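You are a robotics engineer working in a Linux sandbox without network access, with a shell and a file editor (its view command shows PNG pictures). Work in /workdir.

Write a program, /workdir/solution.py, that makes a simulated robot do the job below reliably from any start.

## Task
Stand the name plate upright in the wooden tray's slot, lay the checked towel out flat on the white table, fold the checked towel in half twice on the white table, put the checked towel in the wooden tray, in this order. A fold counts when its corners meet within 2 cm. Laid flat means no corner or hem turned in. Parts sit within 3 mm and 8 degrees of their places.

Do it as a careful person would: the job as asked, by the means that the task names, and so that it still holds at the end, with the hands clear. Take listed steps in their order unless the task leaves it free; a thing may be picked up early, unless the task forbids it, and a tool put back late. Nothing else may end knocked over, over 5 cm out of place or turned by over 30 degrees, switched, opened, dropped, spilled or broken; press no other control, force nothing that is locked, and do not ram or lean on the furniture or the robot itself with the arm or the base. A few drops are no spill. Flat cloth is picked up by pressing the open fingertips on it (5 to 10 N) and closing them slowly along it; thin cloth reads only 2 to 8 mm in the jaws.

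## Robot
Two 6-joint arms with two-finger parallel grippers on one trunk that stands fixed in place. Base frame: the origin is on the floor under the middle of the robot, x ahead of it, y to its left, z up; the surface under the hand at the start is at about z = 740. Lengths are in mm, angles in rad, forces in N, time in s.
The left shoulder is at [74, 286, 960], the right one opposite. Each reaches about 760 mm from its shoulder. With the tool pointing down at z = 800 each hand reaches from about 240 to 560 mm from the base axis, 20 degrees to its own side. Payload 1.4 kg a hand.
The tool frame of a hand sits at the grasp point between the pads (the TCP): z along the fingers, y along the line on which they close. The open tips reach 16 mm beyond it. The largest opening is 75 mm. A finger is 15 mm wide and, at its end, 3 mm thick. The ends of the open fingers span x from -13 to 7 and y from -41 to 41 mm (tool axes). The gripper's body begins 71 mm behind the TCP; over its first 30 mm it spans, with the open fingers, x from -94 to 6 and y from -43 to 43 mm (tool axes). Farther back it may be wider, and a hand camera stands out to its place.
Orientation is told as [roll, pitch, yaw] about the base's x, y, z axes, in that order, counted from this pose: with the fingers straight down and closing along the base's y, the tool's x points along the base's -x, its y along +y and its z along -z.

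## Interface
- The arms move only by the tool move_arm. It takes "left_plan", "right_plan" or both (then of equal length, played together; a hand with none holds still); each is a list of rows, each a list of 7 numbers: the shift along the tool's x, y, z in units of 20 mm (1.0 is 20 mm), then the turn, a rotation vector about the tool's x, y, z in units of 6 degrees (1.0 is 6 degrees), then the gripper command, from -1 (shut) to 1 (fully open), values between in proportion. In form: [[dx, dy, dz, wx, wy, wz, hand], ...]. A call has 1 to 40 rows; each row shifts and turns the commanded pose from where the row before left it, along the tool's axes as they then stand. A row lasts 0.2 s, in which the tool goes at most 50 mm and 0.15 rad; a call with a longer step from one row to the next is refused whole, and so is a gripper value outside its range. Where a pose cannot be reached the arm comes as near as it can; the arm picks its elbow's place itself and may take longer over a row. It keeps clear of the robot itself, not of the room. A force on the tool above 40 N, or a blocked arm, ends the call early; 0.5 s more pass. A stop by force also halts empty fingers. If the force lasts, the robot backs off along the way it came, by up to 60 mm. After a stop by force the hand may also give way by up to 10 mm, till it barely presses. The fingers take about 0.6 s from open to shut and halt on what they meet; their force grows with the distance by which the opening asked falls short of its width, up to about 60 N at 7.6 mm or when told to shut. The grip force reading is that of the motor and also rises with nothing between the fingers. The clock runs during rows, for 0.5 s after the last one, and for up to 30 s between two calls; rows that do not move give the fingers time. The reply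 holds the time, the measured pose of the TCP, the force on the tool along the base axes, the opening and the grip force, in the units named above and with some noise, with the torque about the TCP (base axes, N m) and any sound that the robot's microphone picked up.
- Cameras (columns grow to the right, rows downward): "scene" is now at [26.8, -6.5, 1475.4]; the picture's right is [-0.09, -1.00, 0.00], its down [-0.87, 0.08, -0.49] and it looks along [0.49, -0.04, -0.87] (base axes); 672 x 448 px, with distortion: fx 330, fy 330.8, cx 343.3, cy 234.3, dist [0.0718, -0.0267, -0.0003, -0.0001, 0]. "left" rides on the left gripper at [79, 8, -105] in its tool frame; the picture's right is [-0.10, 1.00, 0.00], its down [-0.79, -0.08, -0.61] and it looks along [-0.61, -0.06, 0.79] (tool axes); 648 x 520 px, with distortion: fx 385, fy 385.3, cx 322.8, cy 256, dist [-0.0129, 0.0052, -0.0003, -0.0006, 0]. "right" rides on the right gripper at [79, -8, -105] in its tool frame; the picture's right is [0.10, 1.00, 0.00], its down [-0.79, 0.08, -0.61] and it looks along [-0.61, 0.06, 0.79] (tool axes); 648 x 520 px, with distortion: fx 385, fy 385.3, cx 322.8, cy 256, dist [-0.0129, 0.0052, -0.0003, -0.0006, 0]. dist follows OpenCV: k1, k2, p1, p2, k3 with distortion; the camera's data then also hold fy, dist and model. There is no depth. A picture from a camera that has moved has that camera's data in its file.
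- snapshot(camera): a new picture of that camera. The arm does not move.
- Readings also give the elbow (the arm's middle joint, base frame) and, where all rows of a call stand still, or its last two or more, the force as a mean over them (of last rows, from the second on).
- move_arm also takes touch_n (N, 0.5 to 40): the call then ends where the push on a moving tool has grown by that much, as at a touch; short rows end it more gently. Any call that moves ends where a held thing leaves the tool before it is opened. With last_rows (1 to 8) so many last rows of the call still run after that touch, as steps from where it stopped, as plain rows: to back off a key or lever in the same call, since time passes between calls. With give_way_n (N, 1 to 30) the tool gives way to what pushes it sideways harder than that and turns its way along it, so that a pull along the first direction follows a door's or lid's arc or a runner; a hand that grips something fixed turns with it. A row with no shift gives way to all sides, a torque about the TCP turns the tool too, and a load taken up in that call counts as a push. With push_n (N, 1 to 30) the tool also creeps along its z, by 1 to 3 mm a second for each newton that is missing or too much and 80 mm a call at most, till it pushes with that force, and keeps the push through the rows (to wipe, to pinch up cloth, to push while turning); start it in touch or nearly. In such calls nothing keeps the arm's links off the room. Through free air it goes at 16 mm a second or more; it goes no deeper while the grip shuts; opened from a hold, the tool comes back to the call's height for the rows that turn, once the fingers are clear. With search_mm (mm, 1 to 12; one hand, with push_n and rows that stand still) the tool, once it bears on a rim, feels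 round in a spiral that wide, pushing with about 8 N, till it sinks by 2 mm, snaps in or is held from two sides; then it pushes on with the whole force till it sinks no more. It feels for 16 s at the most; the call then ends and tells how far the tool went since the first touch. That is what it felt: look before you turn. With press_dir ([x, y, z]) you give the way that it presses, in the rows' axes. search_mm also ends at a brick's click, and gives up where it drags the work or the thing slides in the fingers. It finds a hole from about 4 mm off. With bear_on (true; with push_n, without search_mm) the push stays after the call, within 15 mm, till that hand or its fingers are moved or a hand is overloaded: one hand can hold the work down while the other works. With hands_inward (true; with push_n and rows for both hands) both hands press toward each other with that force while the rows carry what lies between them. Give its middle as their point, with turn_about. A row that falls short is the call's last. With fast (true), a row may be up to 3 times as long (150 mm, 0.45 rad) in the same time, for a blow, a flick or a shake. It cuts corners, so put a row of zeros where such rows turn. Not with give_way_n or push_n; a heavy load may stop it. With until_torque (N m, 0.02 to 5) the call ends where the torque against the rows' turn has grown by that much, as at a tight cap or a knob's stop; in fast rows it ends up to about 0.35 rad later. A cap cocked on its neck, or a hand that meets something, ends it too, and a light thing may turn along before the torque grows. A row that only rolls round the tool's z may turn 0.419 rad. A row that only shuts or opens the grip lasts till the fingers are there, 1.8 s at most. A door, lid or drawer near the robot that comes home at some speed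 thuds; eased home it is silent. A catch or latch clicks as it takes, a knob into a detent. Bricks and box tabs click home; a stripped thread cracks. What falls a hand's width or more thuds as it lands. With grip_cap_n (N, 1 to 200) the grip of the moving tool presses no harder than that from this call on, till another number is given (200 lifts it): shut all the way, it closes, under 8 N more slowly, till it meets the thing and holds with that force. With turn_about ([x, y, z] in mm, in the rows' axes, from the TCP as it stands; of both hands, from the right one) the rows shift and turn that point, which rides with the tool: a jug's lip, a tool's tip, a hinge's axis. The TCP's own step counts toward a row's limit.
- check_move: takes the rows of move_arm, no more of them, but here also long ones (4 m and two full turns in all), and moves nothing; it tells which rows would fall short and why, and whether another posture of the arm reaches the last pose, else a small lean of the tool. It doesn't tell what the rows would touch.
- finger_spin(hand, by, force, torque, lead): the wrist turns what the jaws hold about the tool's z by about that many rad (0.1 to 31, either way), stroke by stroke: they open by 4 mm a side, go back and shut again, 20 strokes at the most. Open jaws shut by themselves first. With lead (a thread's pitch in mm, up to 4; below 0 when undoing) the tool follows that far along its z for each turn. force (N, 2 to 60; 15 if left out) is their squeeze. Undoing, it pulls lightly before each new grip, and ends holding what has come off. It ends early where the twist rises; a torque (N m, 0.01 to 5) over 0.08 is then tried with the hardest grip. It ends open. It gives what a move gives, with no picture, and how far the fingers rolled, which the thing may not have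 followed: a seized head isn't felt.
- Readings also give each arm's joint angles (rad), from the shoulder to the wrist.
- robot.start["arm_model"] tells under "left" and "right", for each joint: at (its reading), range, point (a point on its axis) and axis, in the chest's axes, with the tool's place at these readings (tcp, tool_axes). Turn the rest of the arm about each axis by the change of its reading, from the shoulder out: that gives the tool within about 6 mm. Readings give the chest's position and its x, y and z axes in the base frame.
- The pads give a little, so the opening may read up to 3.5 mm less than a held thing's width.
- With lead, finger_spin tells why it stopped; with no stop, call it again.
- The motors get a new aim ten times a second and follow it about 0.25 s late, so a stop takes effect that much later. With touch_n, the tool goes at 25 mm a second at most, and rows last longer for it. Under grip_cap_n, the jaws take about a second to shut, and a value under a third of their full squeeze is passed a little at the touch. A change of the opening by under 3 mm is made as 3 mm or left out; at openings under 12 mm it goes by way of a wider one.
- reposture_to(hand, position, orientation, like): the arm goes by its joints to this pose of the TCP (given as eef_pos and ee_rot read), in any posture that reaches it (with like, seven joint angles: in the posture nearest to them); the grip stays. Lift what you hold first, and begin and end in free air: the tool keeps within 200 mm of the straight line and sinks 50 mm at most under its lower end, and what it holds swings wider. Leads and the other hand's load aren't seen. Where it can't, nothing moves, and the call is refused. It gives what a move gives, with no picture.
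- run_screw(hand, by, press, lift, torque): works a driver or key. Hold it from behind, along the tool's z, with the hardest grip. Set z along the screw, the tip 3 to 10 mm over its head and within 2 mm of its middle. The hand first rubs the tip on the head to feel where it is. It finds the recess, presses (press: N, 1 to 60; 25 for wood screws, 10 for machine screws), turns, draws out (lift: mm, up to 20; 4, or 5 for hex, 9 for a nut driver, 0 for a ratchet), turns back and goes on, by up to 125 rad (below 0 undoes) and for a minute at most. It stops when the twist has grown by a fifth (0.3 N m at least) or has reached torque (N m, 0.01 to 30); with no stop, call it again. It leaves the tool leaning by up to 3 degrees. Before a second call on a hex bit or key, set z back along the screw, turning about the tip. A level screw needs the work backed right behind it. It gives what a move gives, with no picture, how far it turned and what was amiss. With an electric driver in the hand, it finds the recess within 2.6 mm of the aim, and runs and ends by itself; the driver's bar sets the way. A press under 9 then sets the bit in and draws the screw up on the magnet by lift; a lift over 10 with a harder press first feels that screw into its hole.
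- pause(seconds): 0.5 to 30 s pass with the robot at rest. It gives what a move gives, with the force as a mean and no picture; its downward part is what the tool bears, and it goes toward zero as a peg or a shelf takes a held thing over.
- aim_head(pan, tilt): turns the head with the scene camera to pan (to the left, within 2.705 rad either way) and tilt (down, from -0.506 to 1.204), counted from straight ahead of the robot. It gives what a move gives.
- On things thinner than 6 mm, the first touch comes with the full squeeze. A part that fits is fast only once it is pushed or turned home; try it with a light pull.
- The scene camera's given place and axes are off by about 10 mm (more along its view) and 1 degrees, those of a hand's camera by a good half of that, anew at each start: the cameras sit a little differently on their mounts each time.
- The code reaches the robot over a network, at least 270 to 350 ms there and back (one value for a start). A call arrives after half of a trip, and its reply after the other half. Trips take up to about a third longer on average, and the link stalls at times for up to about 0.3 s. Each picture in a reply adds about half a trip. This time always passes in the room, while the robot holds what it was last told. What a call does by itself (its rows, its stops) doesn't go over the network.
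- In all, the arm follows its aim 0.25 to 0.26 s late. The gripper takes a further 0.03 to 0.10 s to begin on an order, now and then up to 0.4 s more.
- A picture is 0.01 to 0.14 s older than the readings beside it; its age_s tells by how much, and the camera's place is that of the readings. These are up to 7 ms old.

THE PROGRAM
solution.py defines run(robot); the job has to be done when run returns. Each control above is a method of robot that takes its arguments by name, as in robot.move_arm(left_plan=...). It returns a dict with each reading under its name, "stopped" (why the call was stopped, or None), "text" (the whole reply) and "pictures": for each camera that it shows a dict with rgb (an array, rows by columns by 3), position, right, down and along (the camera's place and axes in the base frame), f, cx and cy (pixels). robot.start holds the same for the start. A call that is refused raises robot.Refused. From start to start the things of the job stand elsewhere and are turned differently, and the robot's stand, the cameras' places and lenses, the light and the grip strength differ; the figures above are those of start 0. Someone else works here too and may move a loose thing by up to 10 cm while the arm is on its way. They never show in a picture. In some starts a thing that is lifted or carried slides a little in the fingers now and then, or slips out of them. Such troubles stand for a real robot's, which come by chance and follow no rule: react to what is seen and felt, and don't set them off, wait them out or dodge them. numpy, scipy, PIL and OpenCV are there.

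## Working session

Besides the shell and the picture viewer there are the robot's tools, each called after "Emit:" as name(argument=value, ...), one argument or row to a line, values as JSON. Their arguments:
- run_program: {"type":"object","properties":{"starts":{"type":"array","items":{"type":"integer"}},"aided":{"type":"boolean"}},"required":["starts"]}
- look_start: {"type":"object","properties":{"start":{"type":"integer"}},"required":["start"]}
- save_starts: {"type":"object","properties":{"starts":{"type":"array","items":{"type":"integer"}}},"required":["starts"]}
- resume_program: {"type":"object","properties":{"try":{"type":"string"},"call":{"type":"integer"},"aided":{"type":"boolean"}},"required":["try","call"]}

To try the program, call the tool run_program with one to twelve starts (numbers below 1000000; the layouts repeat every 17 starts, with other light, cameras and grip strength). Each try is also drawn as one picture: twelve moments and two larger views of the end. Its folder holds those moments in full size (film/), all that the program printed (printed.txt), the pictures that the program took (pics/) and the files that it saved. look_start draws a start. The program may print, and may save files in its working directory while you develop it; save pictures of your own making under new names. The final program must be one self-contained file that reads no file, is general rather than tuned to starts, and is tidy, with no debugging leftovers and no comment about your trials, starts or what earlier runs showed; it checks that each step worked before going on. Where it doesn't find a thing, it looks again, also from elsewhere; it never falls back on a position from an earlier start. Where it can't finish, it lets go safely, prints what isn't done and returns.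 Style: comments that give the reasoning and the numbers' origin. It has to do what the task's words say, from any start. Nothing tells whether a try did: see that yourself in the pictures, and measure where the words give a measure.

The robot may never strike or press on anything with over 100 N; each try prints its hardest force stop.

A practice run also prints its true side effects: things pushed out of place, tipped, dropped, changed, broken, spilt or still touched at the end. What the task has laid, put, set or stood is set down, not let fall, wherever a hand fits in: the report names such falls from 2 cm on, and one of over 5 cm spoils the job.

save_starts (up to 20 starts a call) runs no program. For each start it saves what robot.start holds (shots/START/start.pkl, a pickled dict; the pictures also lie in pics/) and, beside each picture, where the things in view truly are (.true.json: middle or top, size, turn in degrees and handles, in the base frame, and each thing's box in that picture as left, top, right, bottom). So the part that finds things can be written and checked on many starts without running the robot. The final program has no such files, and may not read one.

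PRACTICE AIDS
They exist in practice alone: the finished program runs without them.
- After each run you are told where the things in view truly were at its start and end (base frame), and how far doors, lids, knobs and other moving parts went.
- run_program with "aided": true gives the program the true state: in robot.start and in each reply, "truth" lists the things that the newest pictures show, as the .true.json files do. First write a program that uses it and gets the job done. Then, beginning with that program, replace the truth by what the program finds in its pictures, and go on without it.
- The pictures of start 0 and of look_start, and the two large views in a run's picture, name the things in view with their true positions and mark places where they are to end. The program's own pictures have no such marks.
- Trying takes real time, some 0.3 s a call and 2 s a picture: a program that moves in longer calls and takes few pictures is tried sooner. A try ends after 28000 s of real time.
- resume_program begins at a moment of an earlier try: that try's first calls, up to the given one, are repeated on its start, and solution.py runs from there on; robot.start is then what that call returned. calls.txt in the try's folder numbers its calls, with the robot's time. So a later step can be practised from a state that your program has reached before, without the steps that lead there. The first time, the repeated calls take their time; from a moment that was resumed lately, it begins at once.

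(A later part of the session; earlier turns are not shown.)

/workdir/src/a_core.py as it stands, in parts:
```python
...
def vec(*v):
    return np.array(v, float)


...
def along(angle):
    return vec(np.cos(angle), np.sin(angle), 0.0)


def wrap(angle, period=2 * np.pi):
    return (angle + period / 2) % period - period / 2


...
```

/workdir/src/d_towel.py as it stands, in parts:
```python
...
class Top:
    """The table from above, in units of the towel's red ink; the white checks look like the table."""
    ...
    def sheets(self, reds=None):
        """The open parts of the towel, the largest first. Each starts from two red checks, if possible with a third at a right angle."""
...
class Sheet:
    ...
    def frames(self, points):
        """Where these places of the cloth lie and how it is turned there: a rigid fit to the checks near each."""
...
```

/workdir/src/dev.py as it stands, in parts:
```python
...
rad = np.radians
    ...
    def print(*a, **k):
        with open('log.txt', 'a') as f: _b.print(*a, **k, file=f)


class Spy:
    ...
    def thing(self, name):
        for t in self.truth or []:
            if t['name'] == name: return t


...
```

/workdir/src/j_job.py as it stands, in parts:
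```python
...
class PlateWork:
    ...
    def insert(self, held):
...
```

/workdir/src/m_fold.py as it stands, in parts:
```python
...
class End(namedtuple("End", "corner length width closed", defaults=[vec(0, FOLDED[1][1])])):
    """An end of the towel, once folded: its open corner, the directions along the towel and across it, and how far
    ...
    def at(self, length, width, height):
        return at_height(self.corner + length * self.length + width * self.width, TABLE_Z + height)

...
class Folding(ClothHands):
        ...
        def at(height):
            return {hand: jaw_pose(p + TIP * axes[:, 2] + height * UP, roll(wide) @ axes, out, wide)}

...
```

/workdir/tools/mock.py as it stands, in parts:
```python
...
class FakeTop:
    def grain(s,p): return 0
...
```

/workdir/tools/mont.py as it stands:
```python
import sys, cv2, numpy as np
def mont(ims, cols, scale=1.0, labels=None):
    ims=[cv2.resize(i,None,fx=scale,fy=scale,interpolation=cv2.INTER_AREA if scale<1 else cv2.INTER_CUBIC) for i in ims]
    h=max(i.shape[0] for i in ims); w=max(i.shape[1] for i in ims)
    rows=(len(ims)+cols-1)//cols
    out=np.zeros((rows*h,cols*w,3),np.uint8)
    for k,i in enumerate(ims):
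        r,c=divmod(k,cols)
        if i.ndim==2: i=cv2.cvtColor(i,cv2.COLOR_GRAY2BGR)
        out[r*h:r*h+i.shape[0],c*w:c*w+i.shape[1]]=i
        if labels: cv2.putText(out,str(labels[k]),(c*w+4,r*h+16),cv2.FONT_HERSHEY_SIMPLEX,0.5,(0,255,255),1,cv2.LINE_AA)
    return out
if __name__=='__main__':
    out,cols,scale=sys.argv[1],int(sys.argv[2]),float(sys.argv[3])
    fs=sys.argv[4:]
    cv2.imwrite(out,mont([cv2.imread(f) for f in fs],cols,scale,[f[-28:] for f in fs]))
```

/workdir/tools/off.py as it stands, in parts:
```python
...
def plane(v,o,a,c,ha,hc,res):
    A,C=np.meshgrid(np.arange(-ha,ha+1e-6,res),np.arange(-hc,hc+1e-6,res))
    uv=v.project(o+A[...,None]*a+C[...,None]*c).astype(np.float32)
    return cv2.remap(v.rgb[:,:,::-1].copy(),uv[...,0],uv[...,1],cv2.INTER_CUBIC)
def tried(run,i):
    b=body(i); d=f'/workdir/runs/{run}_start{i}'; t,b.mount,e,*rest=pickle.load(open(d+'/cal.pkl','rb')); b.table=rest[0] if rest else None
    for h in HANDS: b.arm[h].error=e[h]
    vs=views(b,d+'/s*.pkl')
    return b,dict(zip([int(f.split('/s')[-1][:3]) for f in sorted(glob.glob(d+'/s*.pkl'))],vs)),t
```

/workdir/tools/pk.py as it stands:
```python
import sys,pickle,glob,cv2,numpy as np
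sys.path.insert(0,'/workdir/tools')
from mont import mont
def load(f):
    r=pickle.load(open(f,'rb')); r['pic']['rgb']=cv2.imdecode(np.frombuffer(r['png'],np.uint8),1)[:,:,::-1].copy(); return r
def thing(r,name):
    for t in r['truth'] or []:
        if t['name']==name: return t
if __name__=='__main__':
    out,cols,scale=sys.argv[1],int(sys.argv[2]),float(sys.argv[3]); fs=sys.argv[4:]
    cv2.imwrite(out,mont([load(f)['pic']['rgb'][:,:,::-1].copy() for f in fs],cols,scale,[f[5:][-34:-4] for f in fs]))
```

```bash
cd /workdir; grep -v 'offset\|level\|nick' runs/145_start5/log.txt | head -60 | cut -c1-220
```

```text
#2 t393 FOLD [428. 212.] 103.0 [435. 165.] packet1 true -221,80,0 -218,86,1 216,86,3 210,83,0 z [0, 3, 1, 13] 13 gaps [7, 7, 431, 434, 437, 429]
   end [1.7 3.5] [ -5.7 165.5] 0.2861664315764555
   end [ 0.  -0.1] [ -7.3 162.1] -0.10456418805306236
#5 t398 FOLD [399. -18.] 103.0 [ -7. 162.] sight true -3,0,0 -1,7,1 433,5,3 428,2,0 z [0, 3, 1, 13] 13 gaps [7, 7, 431, 434, 437, 429]
   miss [ 0.4 -0.7 -0. ]
#11 edge 6.2 [  5.6 -15.   -1.1] [  5.4 -14.2  19. ]
#14 t418 FOLD [402. -31.] 103.0 [ 77. -37.  43. 421.] under true 21,-36,33 28,-17,43 434,5,3 429,3,0 z [1, 3, 43, 47] 64 gaps [23, 5, 412, 408, 416, 403]
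#21 t430 FOLD [402. -31.] 103.0 [ 27. -40. 421.  27.] faces true -3,-19,24 21,-9,29 433,6,3 429,4,0 z [1, 3, 24, 10] 29 gaps [27, 5, 434, 413, 438, 409]
   hold [30.9 32.2] [ 36.7 149.5]
   miss [ 2.3 -0.7  0. ]
#31 edge 10.1 [  7.  -13.4   1.6] [ 16.6 -18.5  23.9]
   w [9.8, 2.7] False
   w [9.8, 2.7] False
   end [ 13.4 -41.7] [-20.5 131.5] 20.235332168012594
   w [9.8, 2.7] False
#36 t458 FOLD [361. 144.] 103.0 [-40. -35.  98.  27.] before true -8,-18,27 -38,-5,31 15,19,3 11,16,0 z [1, 3, 2, 10] 31 gaps [32, 5, 48, 65, 50, 63]
   MISS [-26.6 -19.2]
   w [9.8, 2.7] False
#39 t461 FOLD [376. 165.] 103.0 [-29. -35.  98.  27.] low true 0,-18,25 -27,-5,29 0,38,3 -4,36,0 z [1, 3, 4, 0] 29 gaps [31, 5, 60, 58, 60, 55]
#44 t469 FOLD [376. 165.] 103.0 [-28. -35.   0.  27.] flap true 2,-17,24 -27,-4,29 0,38,3 -4,36,0 z [8, 3, 3, 0] 29 gaps [32, 5, 59, 57, 59, 55]
#46 t474 FOLD [376. 165.] 103.0 [-28. -35.   0.  27.] stroked true 2,-17,25 -27,-4,29 -1,39,3 -4,37,0 z [2, 3, 4, 0] 29 gaps [32, 5, 60, 57, 61, 55]
#49 t479 FOLD [376. 165.] 103.0 [-61.  12.   0. 148.] off true 6,-9,2 -14,4,8 -1,39,3 -4,37,0 z [3, 3, 3, 0] 23 gaps [25, 5, 47, 37, 49, 34]
#51 t485 open 0.28(2,8,3,0) [20, 2] 0.24 1.40 1.71 1.96 faults 202 slack 7
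  corner
   miss [ 0.9 -2.6  0. ]
#60 l 528,1 y-79 w4.3 c1 d204
#63 t515 open 0.14(3,1,2,0) [2, 2] 0.83 1.63 0.47 1.73 faults 193 slack 0
  settle r 16 3.6
   miss [-9.2 -8.2  0. ]
   miss [-9.2 -8.2  0. ]
#70 r 428,192 y45 w0.0 c3 d38
  settle r 30 5.1
#73 t537 open 0.15(3,2,2,0) [3] 1.73 0.47 1.41 0.89 faults 181 slack 8
  settle r 9 0.3
  settle r 17 5.4
   miss [ -8.9 -10.    0. ]
   miss [ -8.9 -10.    0. ]
#81 r 436,192 y41 w0.0 c3 d31
Lost open_up:1814 take_end:1793 pinch:1537 
#87 t579 open 0.19(2,0,1,0) [3, 3, 2] 1.06 0.47 0.47 1.73 faults 192 slack 30
  corner
   miss [ 4.9 -6.2  0. ]
#96 l 304,241 y-35 w2.7 c0 d7
#99 t606 open 0.26(0,124,3,2) [10, 7, 3] 1.97 1.73 1.41 0.80 faults 230 slack 32
   miss [6.6 0.8 0. ]
#109 r 498,48 y156 w2.0 c3 d44
  span 392 lag 15
#118 t646 open 0.49(7,0,3,6) [24, 15, 2] 0.16 1.96 0.47 1.38 faults 146 slack 8
  swap left (False, np.float64(306.05637032006814)) {'left'}
   miss [ 3.2 -6.2  0. ]
#128 l 405,54 y-52 w2.3 c0 d23
  span 317 lag 19
#133 t692 open 0.62(27,0,0,5) [48, 6] 1.95 1.86 1.73 0.18 faults 114 slack 8
  swap right (True, np.float64(0.0)) {'left'}
   miss [2.1 1.4 0. ]
#143 r 368,-142 y92 w3.1 c2 d27
  span 424 lag 20
#150 t741 open 0.41(26,1,0,2) [22, 8, 2] 0.20 1.67 0.47 1.73 faults 152 slack 6
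#155 t753 open 0.43(10,1,7,1) [22, 7] 0.21 1.41 0.47 1.73 faults 170 slack 2
OutOfReach open_up:1801 
```

```bash
cd /workdir && R=runs/145_start5; python tools/pk.py tmp/a.png 3 0.8 $R/s014_right.pkl $R/s021_right.pkl $R/s022_left.pkl $R/s034_scene.pkl $R/s036_scene.pkl $R/s051_scene.pkl $R/s327_right.pkl $R/s334_right.pkl $R/s335_left.pkl
```

```text
(no output)
```

View /workdir/tmp/a.png

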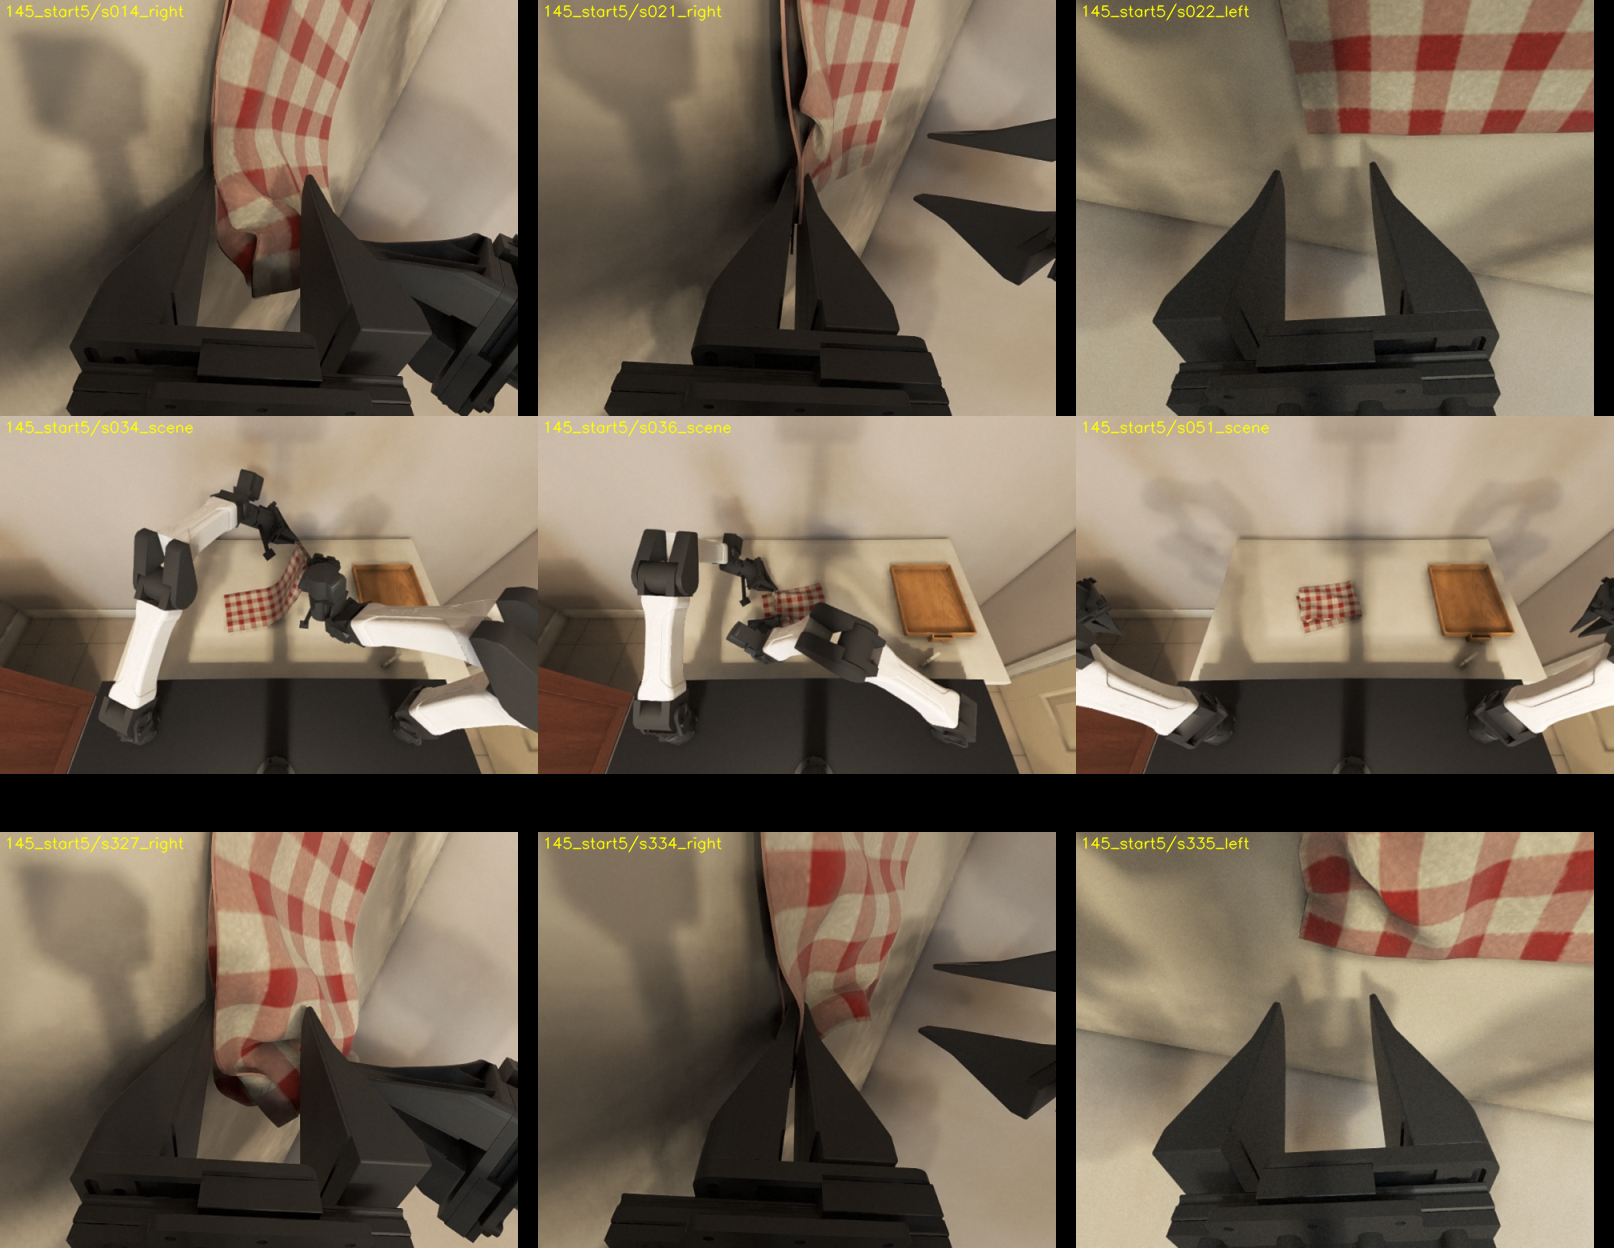

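```bash
cd /workdir && grep 'edge\|   w ' runs/142_start5/log.txt | cut -c1-200; sed -n 1,40p tools/off.py; sed -n 170,293p src/d_towel.py
```

```text
#58 edge 6.6 [  9.1 -13.1  -1.2]
#75 edge 9.0 [  7.3 -14.2   0.7]
   w [9.0, 2.7] False
   w [9.4, 2.7] False
   w [9.4, 2.7] False
   w [9.4, 3.1] False
"""offline helpers: the program's namespace and a Body without a robot"""
import sys,glob,pickle,types; sys.path.insert(0,'/workdir/tools')
from pk import load,thing
from mont import mont
src=''.join(open(f).read() for f in sorted(glob.glob('/workdir/src/[a-z]_*.py')))
exec(compile(src,'sol','exec'),globals())
np.set_printoptions(precision=1,suppress=True,linewidth=220)
def body(i=0):
    return Body(types.SimpleNamespace(start=pickle.load(open(f'/workdir/shots/{i%17}/start.pkl','rb'))))
def views(b,pat):
    rs=[load(f) for f in sorted(glob.glob(pat))]
    vs=[b.correct(View(r['pic'],r['cam'])) for r in rs]
    for v,r in zip(vs,rs):
        v.rec=r
        if v.camera in HANDS: v.opening=r['state'].get(v.camera+'_grip_width',75)
    return vs
def dots(v,uv,col=(0,255,0),im=None,r=1):
    im=v.rgb[:,:,::-1].copy() if im is None else im
    for p in np.reshape(uv,(-1,2)): cv2.circle(im,(int(p[0]*8),int(p[1]*8)),r*8,col,-1,cv2.LINE_AA,3)
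    return im
def calibrated(i,run='024'):
    cal=pickle.load(open('/workdir/tmp/cal.pkl','rb')); b=body(i); t,b.mount,e=cal[i]
    for h in HANDS: b.arm[h].error=e[h]
    vs=views(b,f'/workdir/runs/{run}_start{i}/s*.pkl')
    for h in HANDS: b.fingers[h]=find_fingers([v for v in vs[:9] if v.camera==h])[1]
    return b,[b.correct(v) for v in vs],t
def plane(v,o,a,c,ha,hc,res):
    A,C=np.meshgrid(np.arange(-ha,ha+1e-6,res),np.arange(-hc,hc+1e-6,res))
    uv=v.project(o+A[...,None]*a+C[...,None]*c).astype(np.float32)
    return cv2.remap(v.rgb[:,:,::-1].copy(),uv[...,0],uv[...,1],cv2.INTER_CUBIC)
def tried(run,i):
    b=body(i); d=f'/workdir/runs/{run}_start{i}'; t,b.mount,e,*rest=pickle.load(open(d+'/cal.pkl','rb')); b.table=rest[0] if rest else None
    for h in HANDS: b.arm[h].error=e[h]
    vs=views(b,d+'/s*.pkl')
    return b,dict(zip([int(f.split('/s')[-1][:3]) for f in sorted(glob.glob(d+'/s*.pkl'))],vs)),t

def cells(low, high):
    return np.mgrid[low[0]:high[0], low[1]:high[1]].transpose(1, 2, 0)


def on_towel(points):
    return ((points > 0) & (points < TOWEL)).all(-1)


Corner = namedtuple("Corner", "flaw frame")       # frame: (x, y, yaw), with the cloth in its first quadrant
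CORNERS = [vec(x * TOWEL[0], y * TOWEL[1], k * np.pi / 2) for k, (x, y) in enumerate(((0, 0), (1, 0), (1, 1), (0, 1)))]
ROUND_CORNER = (cells((-1, -1), (3, 3)).reshape(-1, 2) + 0.5) * CHECK      # 3 by 3 checks and the table next to them
CLEAN = 0.36        # a corner that lies flat has a flaw of 0.05 to 0.3, one with a check missing over 0.55


class Sheet:
    """An open part of the towel, followed from red check to red check. Places on the cloth are
    counted in mm from corner 0, with x along a long hem."""

    def __init__(self, top, reds, seed, angle):
        self.top, self.turn = top, np.exp(1j * angle)
        self.members, self.on_cloth, self.on_table = [seed], np.zeros((1, 2)), reds[[seed]]
        steps = 2 * CHECK * np.array([(1, 0), (0, 1), (-1, 0), (0, -1)])
        while True:
            nexts, joined = np.unique((self.on_cloth[:, None] + steps).reshape(-1, 2), axis=0, return_counts=True)
            misses = as_complex(reds) - as_complex(self.place(nexts))[:, None]
            back = as_complex(self.on_table)[np.linalg.norm(nexts[:, None] - self.on_cloth, axis=-1).argmin(1)]
            misses /= np.exp(1j * np.angle(back - as_complex(self.place(nexts)) + 1e-9))[:, None]
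            # A ridge brings the next check nearer, but hardly takes it aside.
            gaps = np.hypot(misses.real / np.where(misses.real > 0, 2.5, 1), misses.imag) / np.minimum(joined, 1.5)[:, None]
            gaps[:, self.members] = gaps[np.isin(as_complex(nexts), as_complex(self.on_cloth))] = np.inf
            fits = gaps.min(1) < min(gaps.min() + 1.5, 5.5)       # the surest ones first
            if not fits.any():
                break
            self.members += list(gaps.argmin(1)[fits])
            self.on_cloth, self.on_table = np.vstack([self.on_cloth, nexts[fits]]), reds[self.members]
        self.find_hems()
        self.corners = [Corner(self.flaws(out_of(corner, ROUND_CORNER)), self.frames(corner[:2]) + (0, 0, corner[2]))
                        for corner in CORNERS]

    def frames(self, points):
        """Where these places of the cloth lie and how it is turned there: a rigid fit to the checks near each."""
        m, z, q = as_complex(self.on_cloth), as_complex(self.on_table), as_complex(points)[..., None]
        squares = np.abs(q - m) ** 2
        wide, close = (np.exp((squares.min(-1, keepdims=True) - squares) / (2 * s * s)) for s in (70, 25))
        wide, close = wide / wide.sum(-1, keepdims=True), close / close.sum(-1, keepdims=True)
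        turn = (wide * (z - (wide @ z)[..., None]) * np.conj(m - (wide @ m)[..., None])).sum(-1) + 20 * self.turn
        place = close @ z + turn / np.abs(turn) * (q[..., 0] - close @ m)
        return np.stack([place.real, place.imag, np.angle(turn)], -1)

    def place(self, points):
        return self.frames(points)[..., :2]

    def pattern(self, points):
        """Two sets of stripes add up to 0 (white), 1 (pink) or 2 (red)."""
        return (np.abs(wrap(points - self.on_cloth[0], 2 * CHECK)) < CHECK / 2).sum(-1)

    def find_hems(self):
        """Lays the towel's rectangle at the place that looks most like a corner and takes in most checks."""
        options = []
        for turn in np.arange(4) * np.pi / 2:
            tips = (self.on_cloth[:, None] - out_of(vec(0, 0, turn), (cells((0, 0), (2, 2)) + 0.5) * CHECK).reshape(-1, 2))
            tips = tips.reshape(-1, 2)
            flaws = self.flaws(tips[:, None] + out_of(vec(0, 0, turn), ROUND_CORNER))
            for k in np.argsort(flaws)[:4]:
                for frame in (np.r_[tips[k], turn], np.r_[out_of(np.r_[tips[k], turn], (TOWEL[1], 0)), turn + np.pi / 2]):
                    checks = into(frame, self.on_cloth)       # in doubt, the hem that shows more is the long one
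                    options.append((on_towel(checks).sum() - 30 * min(flaws[k], 0.5) - flaws[k] + np.ptp(checks[:, 0]) / 1e4, frame))
        frame = max(options, key=lambda option: option[0])[1]
        self.on_cloth, self.turn = into(frame, self.on_cloth).round(), self.turn * np.exp(1j * frame[2])

    def errors(self, points, inside, unseen=0.6):
        """How far the ink at these places is from the expected one; a check that is missing is off by 1 or 2."""
        places = self.place(points)
        return np.where(self.top.at(places, self.top.seen) > 0.5,
                        np.abs(self.top.at(places) - self.pattern(points) * inside), unseen)

    def flaws(self, points):
        """The three worst errors round a corner. The fingers often hide the outer checks, which is no flaw by itself."""
        errors = self.errors(points, ROUND_CORNER.min(1) > 0, np.where(ROUND_CORNER.max(1) < 2 * CHECK, 0.47, 0.3))
        return np.sqrt(np.mean(np.sort(errors)[..., -3:] ** 2, -1))

    def faults(self):
        """For each of the towel's checks, whether it is not where it belongs."""
        checks = (cells((0, 0), np.int32(TOWEL / CHECK)) + 0.5) * CHECK
        return self.errors(checks, 1) > 0.6

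    def insets(self, k):
        """How far from its two ends the hem that starts at corner k first lies open for three checks, on bare table."""
        count = int(TOWEL[k % 2] / CHECK)
        checks = (cells((0, -1), (count, 3)) + 0.5) * CHECK
        good = (self.errors(out_of(CORNERS[k], checks), checks[..., 1] > 0) < 0.6).all(1)
        starts = np.flatnonzero(np.convolve(good, np.ones(3), "valid") == 3)
        return CHECK * (vec(starts[0], count - 3 - starts[-1]) if len(starts) else vec(count, count))

    def scale(self):
        """How large a mm of flat cloth shows, along and across: the camera's calibration leaves about 2 percent."""
        steps, runs = self.on_cloth[:, None] - self.on_cloth, np.linalg.norm(self.on_table[:, None] - self.on_table, axis=-1)
        return vec(*(np.median(np.r_[runs[(steps == step).all(-1)] / (2 * CHECK), 1.0]) for step in 2 * CHECK * np.eye(2)))

    def slack(self):
        """By how much the shortest of the four hems is too short: ridges take that up."""
        tips = np.array([corner.frame[:2] for corner in self.corners])
        return float(np.max(np.tile(TOWEL * self.scale(), 2) - np.linalg.norm(np.roll(tips, -1, 0) - tips, axis=1)))

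    def white_corner(self):
        return int(np.argmin([self.pattern(out_of(corner, (CHECK / 2, CHECK / 2))) for corner in CORNERS]))

    def tip_ink(self, k, close, shift):
        """How much ink a close view shows at the tip of corner k, against the same piece of each hem two checks on."""
        tip, shares = cells((2, -4), (16, 5)).reshape(-1, 2) * 2 + 1.0, []
        for order in (1, -1):
            pieces = (out_of(CORNERS[k], (tip + (on, 0))[:, ::order]) for on in (0, 2 * CHECK))
            ours, usual = (close.at(self.place(piece) + shift).sum() for piece in pieces)
            shares.append(ours / max(usual, 10))
        print("   nick", k, "%.2f %.2f" % tuple(shares))
        return np.mean(shares)

    def outline(self):
        """The frame (x, y, yaw) in the middle of all that shows ink, and its size along and across the checks."""
        frame = self.frames(self.on_cloth.mean(0))
        points = into(frame, self.top.points[self.top.cloth & (self.top.ink > 0.6)])
        low, high = np.percentile(points, (0.2, 99.8), axis=0)
        return np.r_[out_of(frame, (low + high) / 2), frame[2]], (high - low + RES) / self.scale()
```

```bash
cd /workdir && cat > tmp/q.py <<'E'
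import sys; sys.path.insert(0,'tools')
from off import *
b,vs,t=tried('145',5)
ims=[]
for n in (34,36):
    v=vs[n]; top=Top(v,b.table,t)
    c=np.array(thing(v.rec,'checked towel')['own_corners']); print(c)
    e=End(vec(361,144,0),along(rad(103)),along(rad(13)))
    print([np.degrees(wrap(top.grain(e.at(l,w,0)[:2])-rad(103),np.pi/2)).round() for l in (-25,-60) for w in (45,85,125)])
    for s in top.sheets()[:2]: print(len(s.members), np.degrees(s.frames(s.on_cloth)[:,2]).round(), s.on_table.round().tolist())
    im=np.dstack([top.ink*120,top.cloth*80+top.ink*60,top.seen*100]).astype(np.uint8)
    ims.append(plane(v,vec(440,80,741),vec(0,-1,0),vec(-1,0,0),250,200,0.7))
    for q in c: cv2.circle(ims[-1],(int((250-(q[1]-80))/0.7),int((200-(q[0]-440))/0.7)),3,(0,255,0),-1)
cv2.imwrite('tmp/a.png',np.hstack(ims))
E
python tmp/q.py
```

```text
[[ 427. -101.  997.]
 [ 412.  -93.  973.]
 [ 340.  159.  744.]
 [ 343.  155.  741.]]Traceback (most recent call last):
  File "/workdir/tmp/q.py", line 8, in <module>
    e=End(vec(361,144,0),along(rad(103)),along(rad(13)))
                               ^^^
NameError: name 'rad' is not defined
```

View /workdir/tmp/a.png

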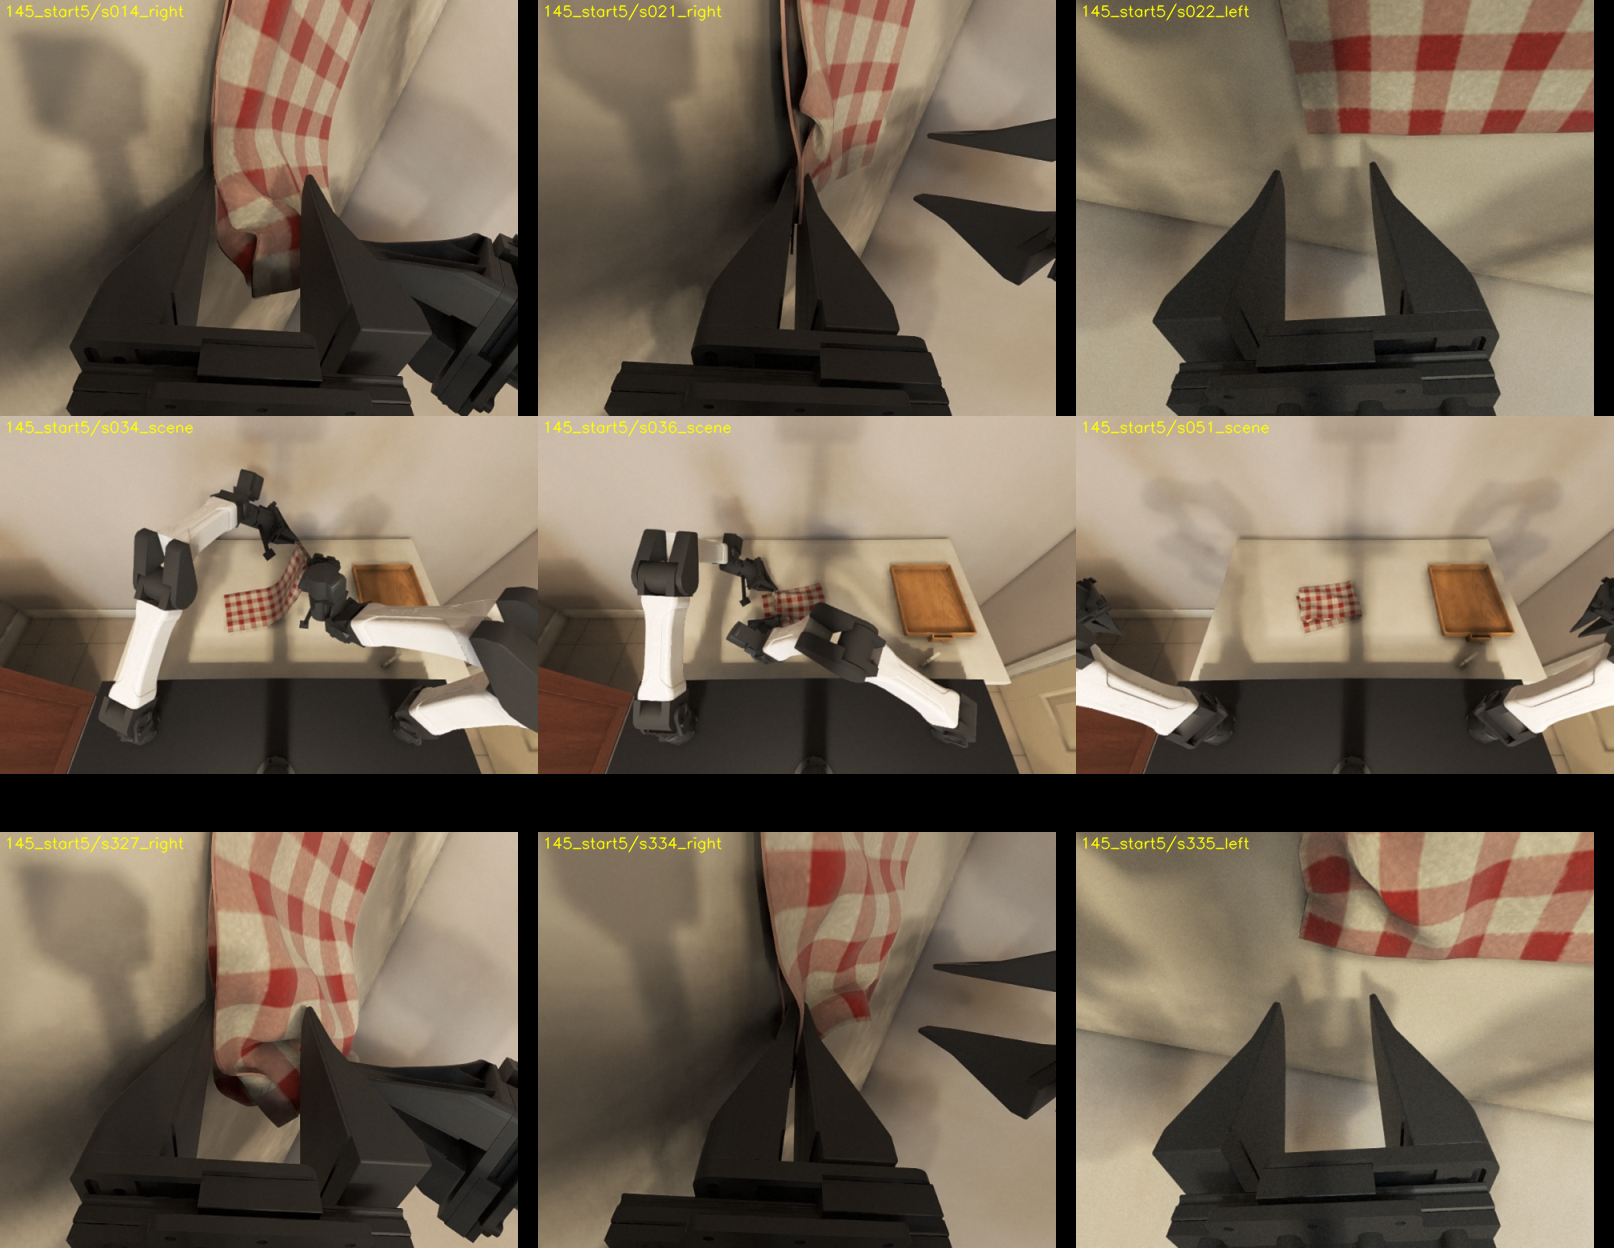

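```bash
cd /workdir && sed -i 's/^b,vs,t=/rad=np.radians\nb,vs,t=/' tmp/q.py && python tmp/q.py
```

```text
[[ 427. -101.  997.]
 [ 412.  -93.  973.]
 [ 340.  159.  744.]
 [ 343.  155.  741.]]
[np.float64(43.0), np.float64(39.0), np.float64(-4.0), np.float64(38.0), np.float64(38.0), np.float64(-1.0)]
20 [-79. -79. -79. -79. -78. -79. -79. -79. -79. -78. -79. -79. -79. -79. -79. -79. -79. -78. -78. -78.] [[429.0, 83.0], [422.0, 122.0], [392.0, 76.0], [468.0, 91.0], [437.0, 44.0], [414.0, 160.0], [385.0, 115.0], [460.0, 130.0], [506.0, 98.0], [399.0, 36.0], [475.0, 51.0], [378.0, 154.0], [453.0, 168.0], [498.0, 137.0], [513.0, 58.0], [491.0, 176.0], [521.0, 20.0], [485.0, 13.0], [448.0, 6.0], [412.0, 1.0]]
3 [-24. -24. -24.] [[496.0, -63.0], [462.0, -46.0], [536.0, -80.0]]
[[381. 140. 768.]
 [375. 108. 772.]
 [339. 155. 744.]
 [342. 152. 741.]]
[np.float64(14.0), np.float64(18.0), np.float64(-3.0), np.float64(32.0), np.float64(34.0), np.float64(11.0)]
12 [96. 95. 96. 95. 96. 95. 97. 96. 96. 97. 95. 96.] [[473.0, 85.0], [469.0, 121.0], [480.0, 45.0], [433.0, 79.0], [483.0, 6.0], [433.0, 118.0], [488.0, -34.0], [435.0, 40.0], [441.0, 3.0], [524.0, -26.0], [400.0, 40.0], [512.0, 13.0]]
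3 [-167. -167. -167.] [[413.0, 159.0], [452.0, 168.0], [490.0, 176.0]]
```

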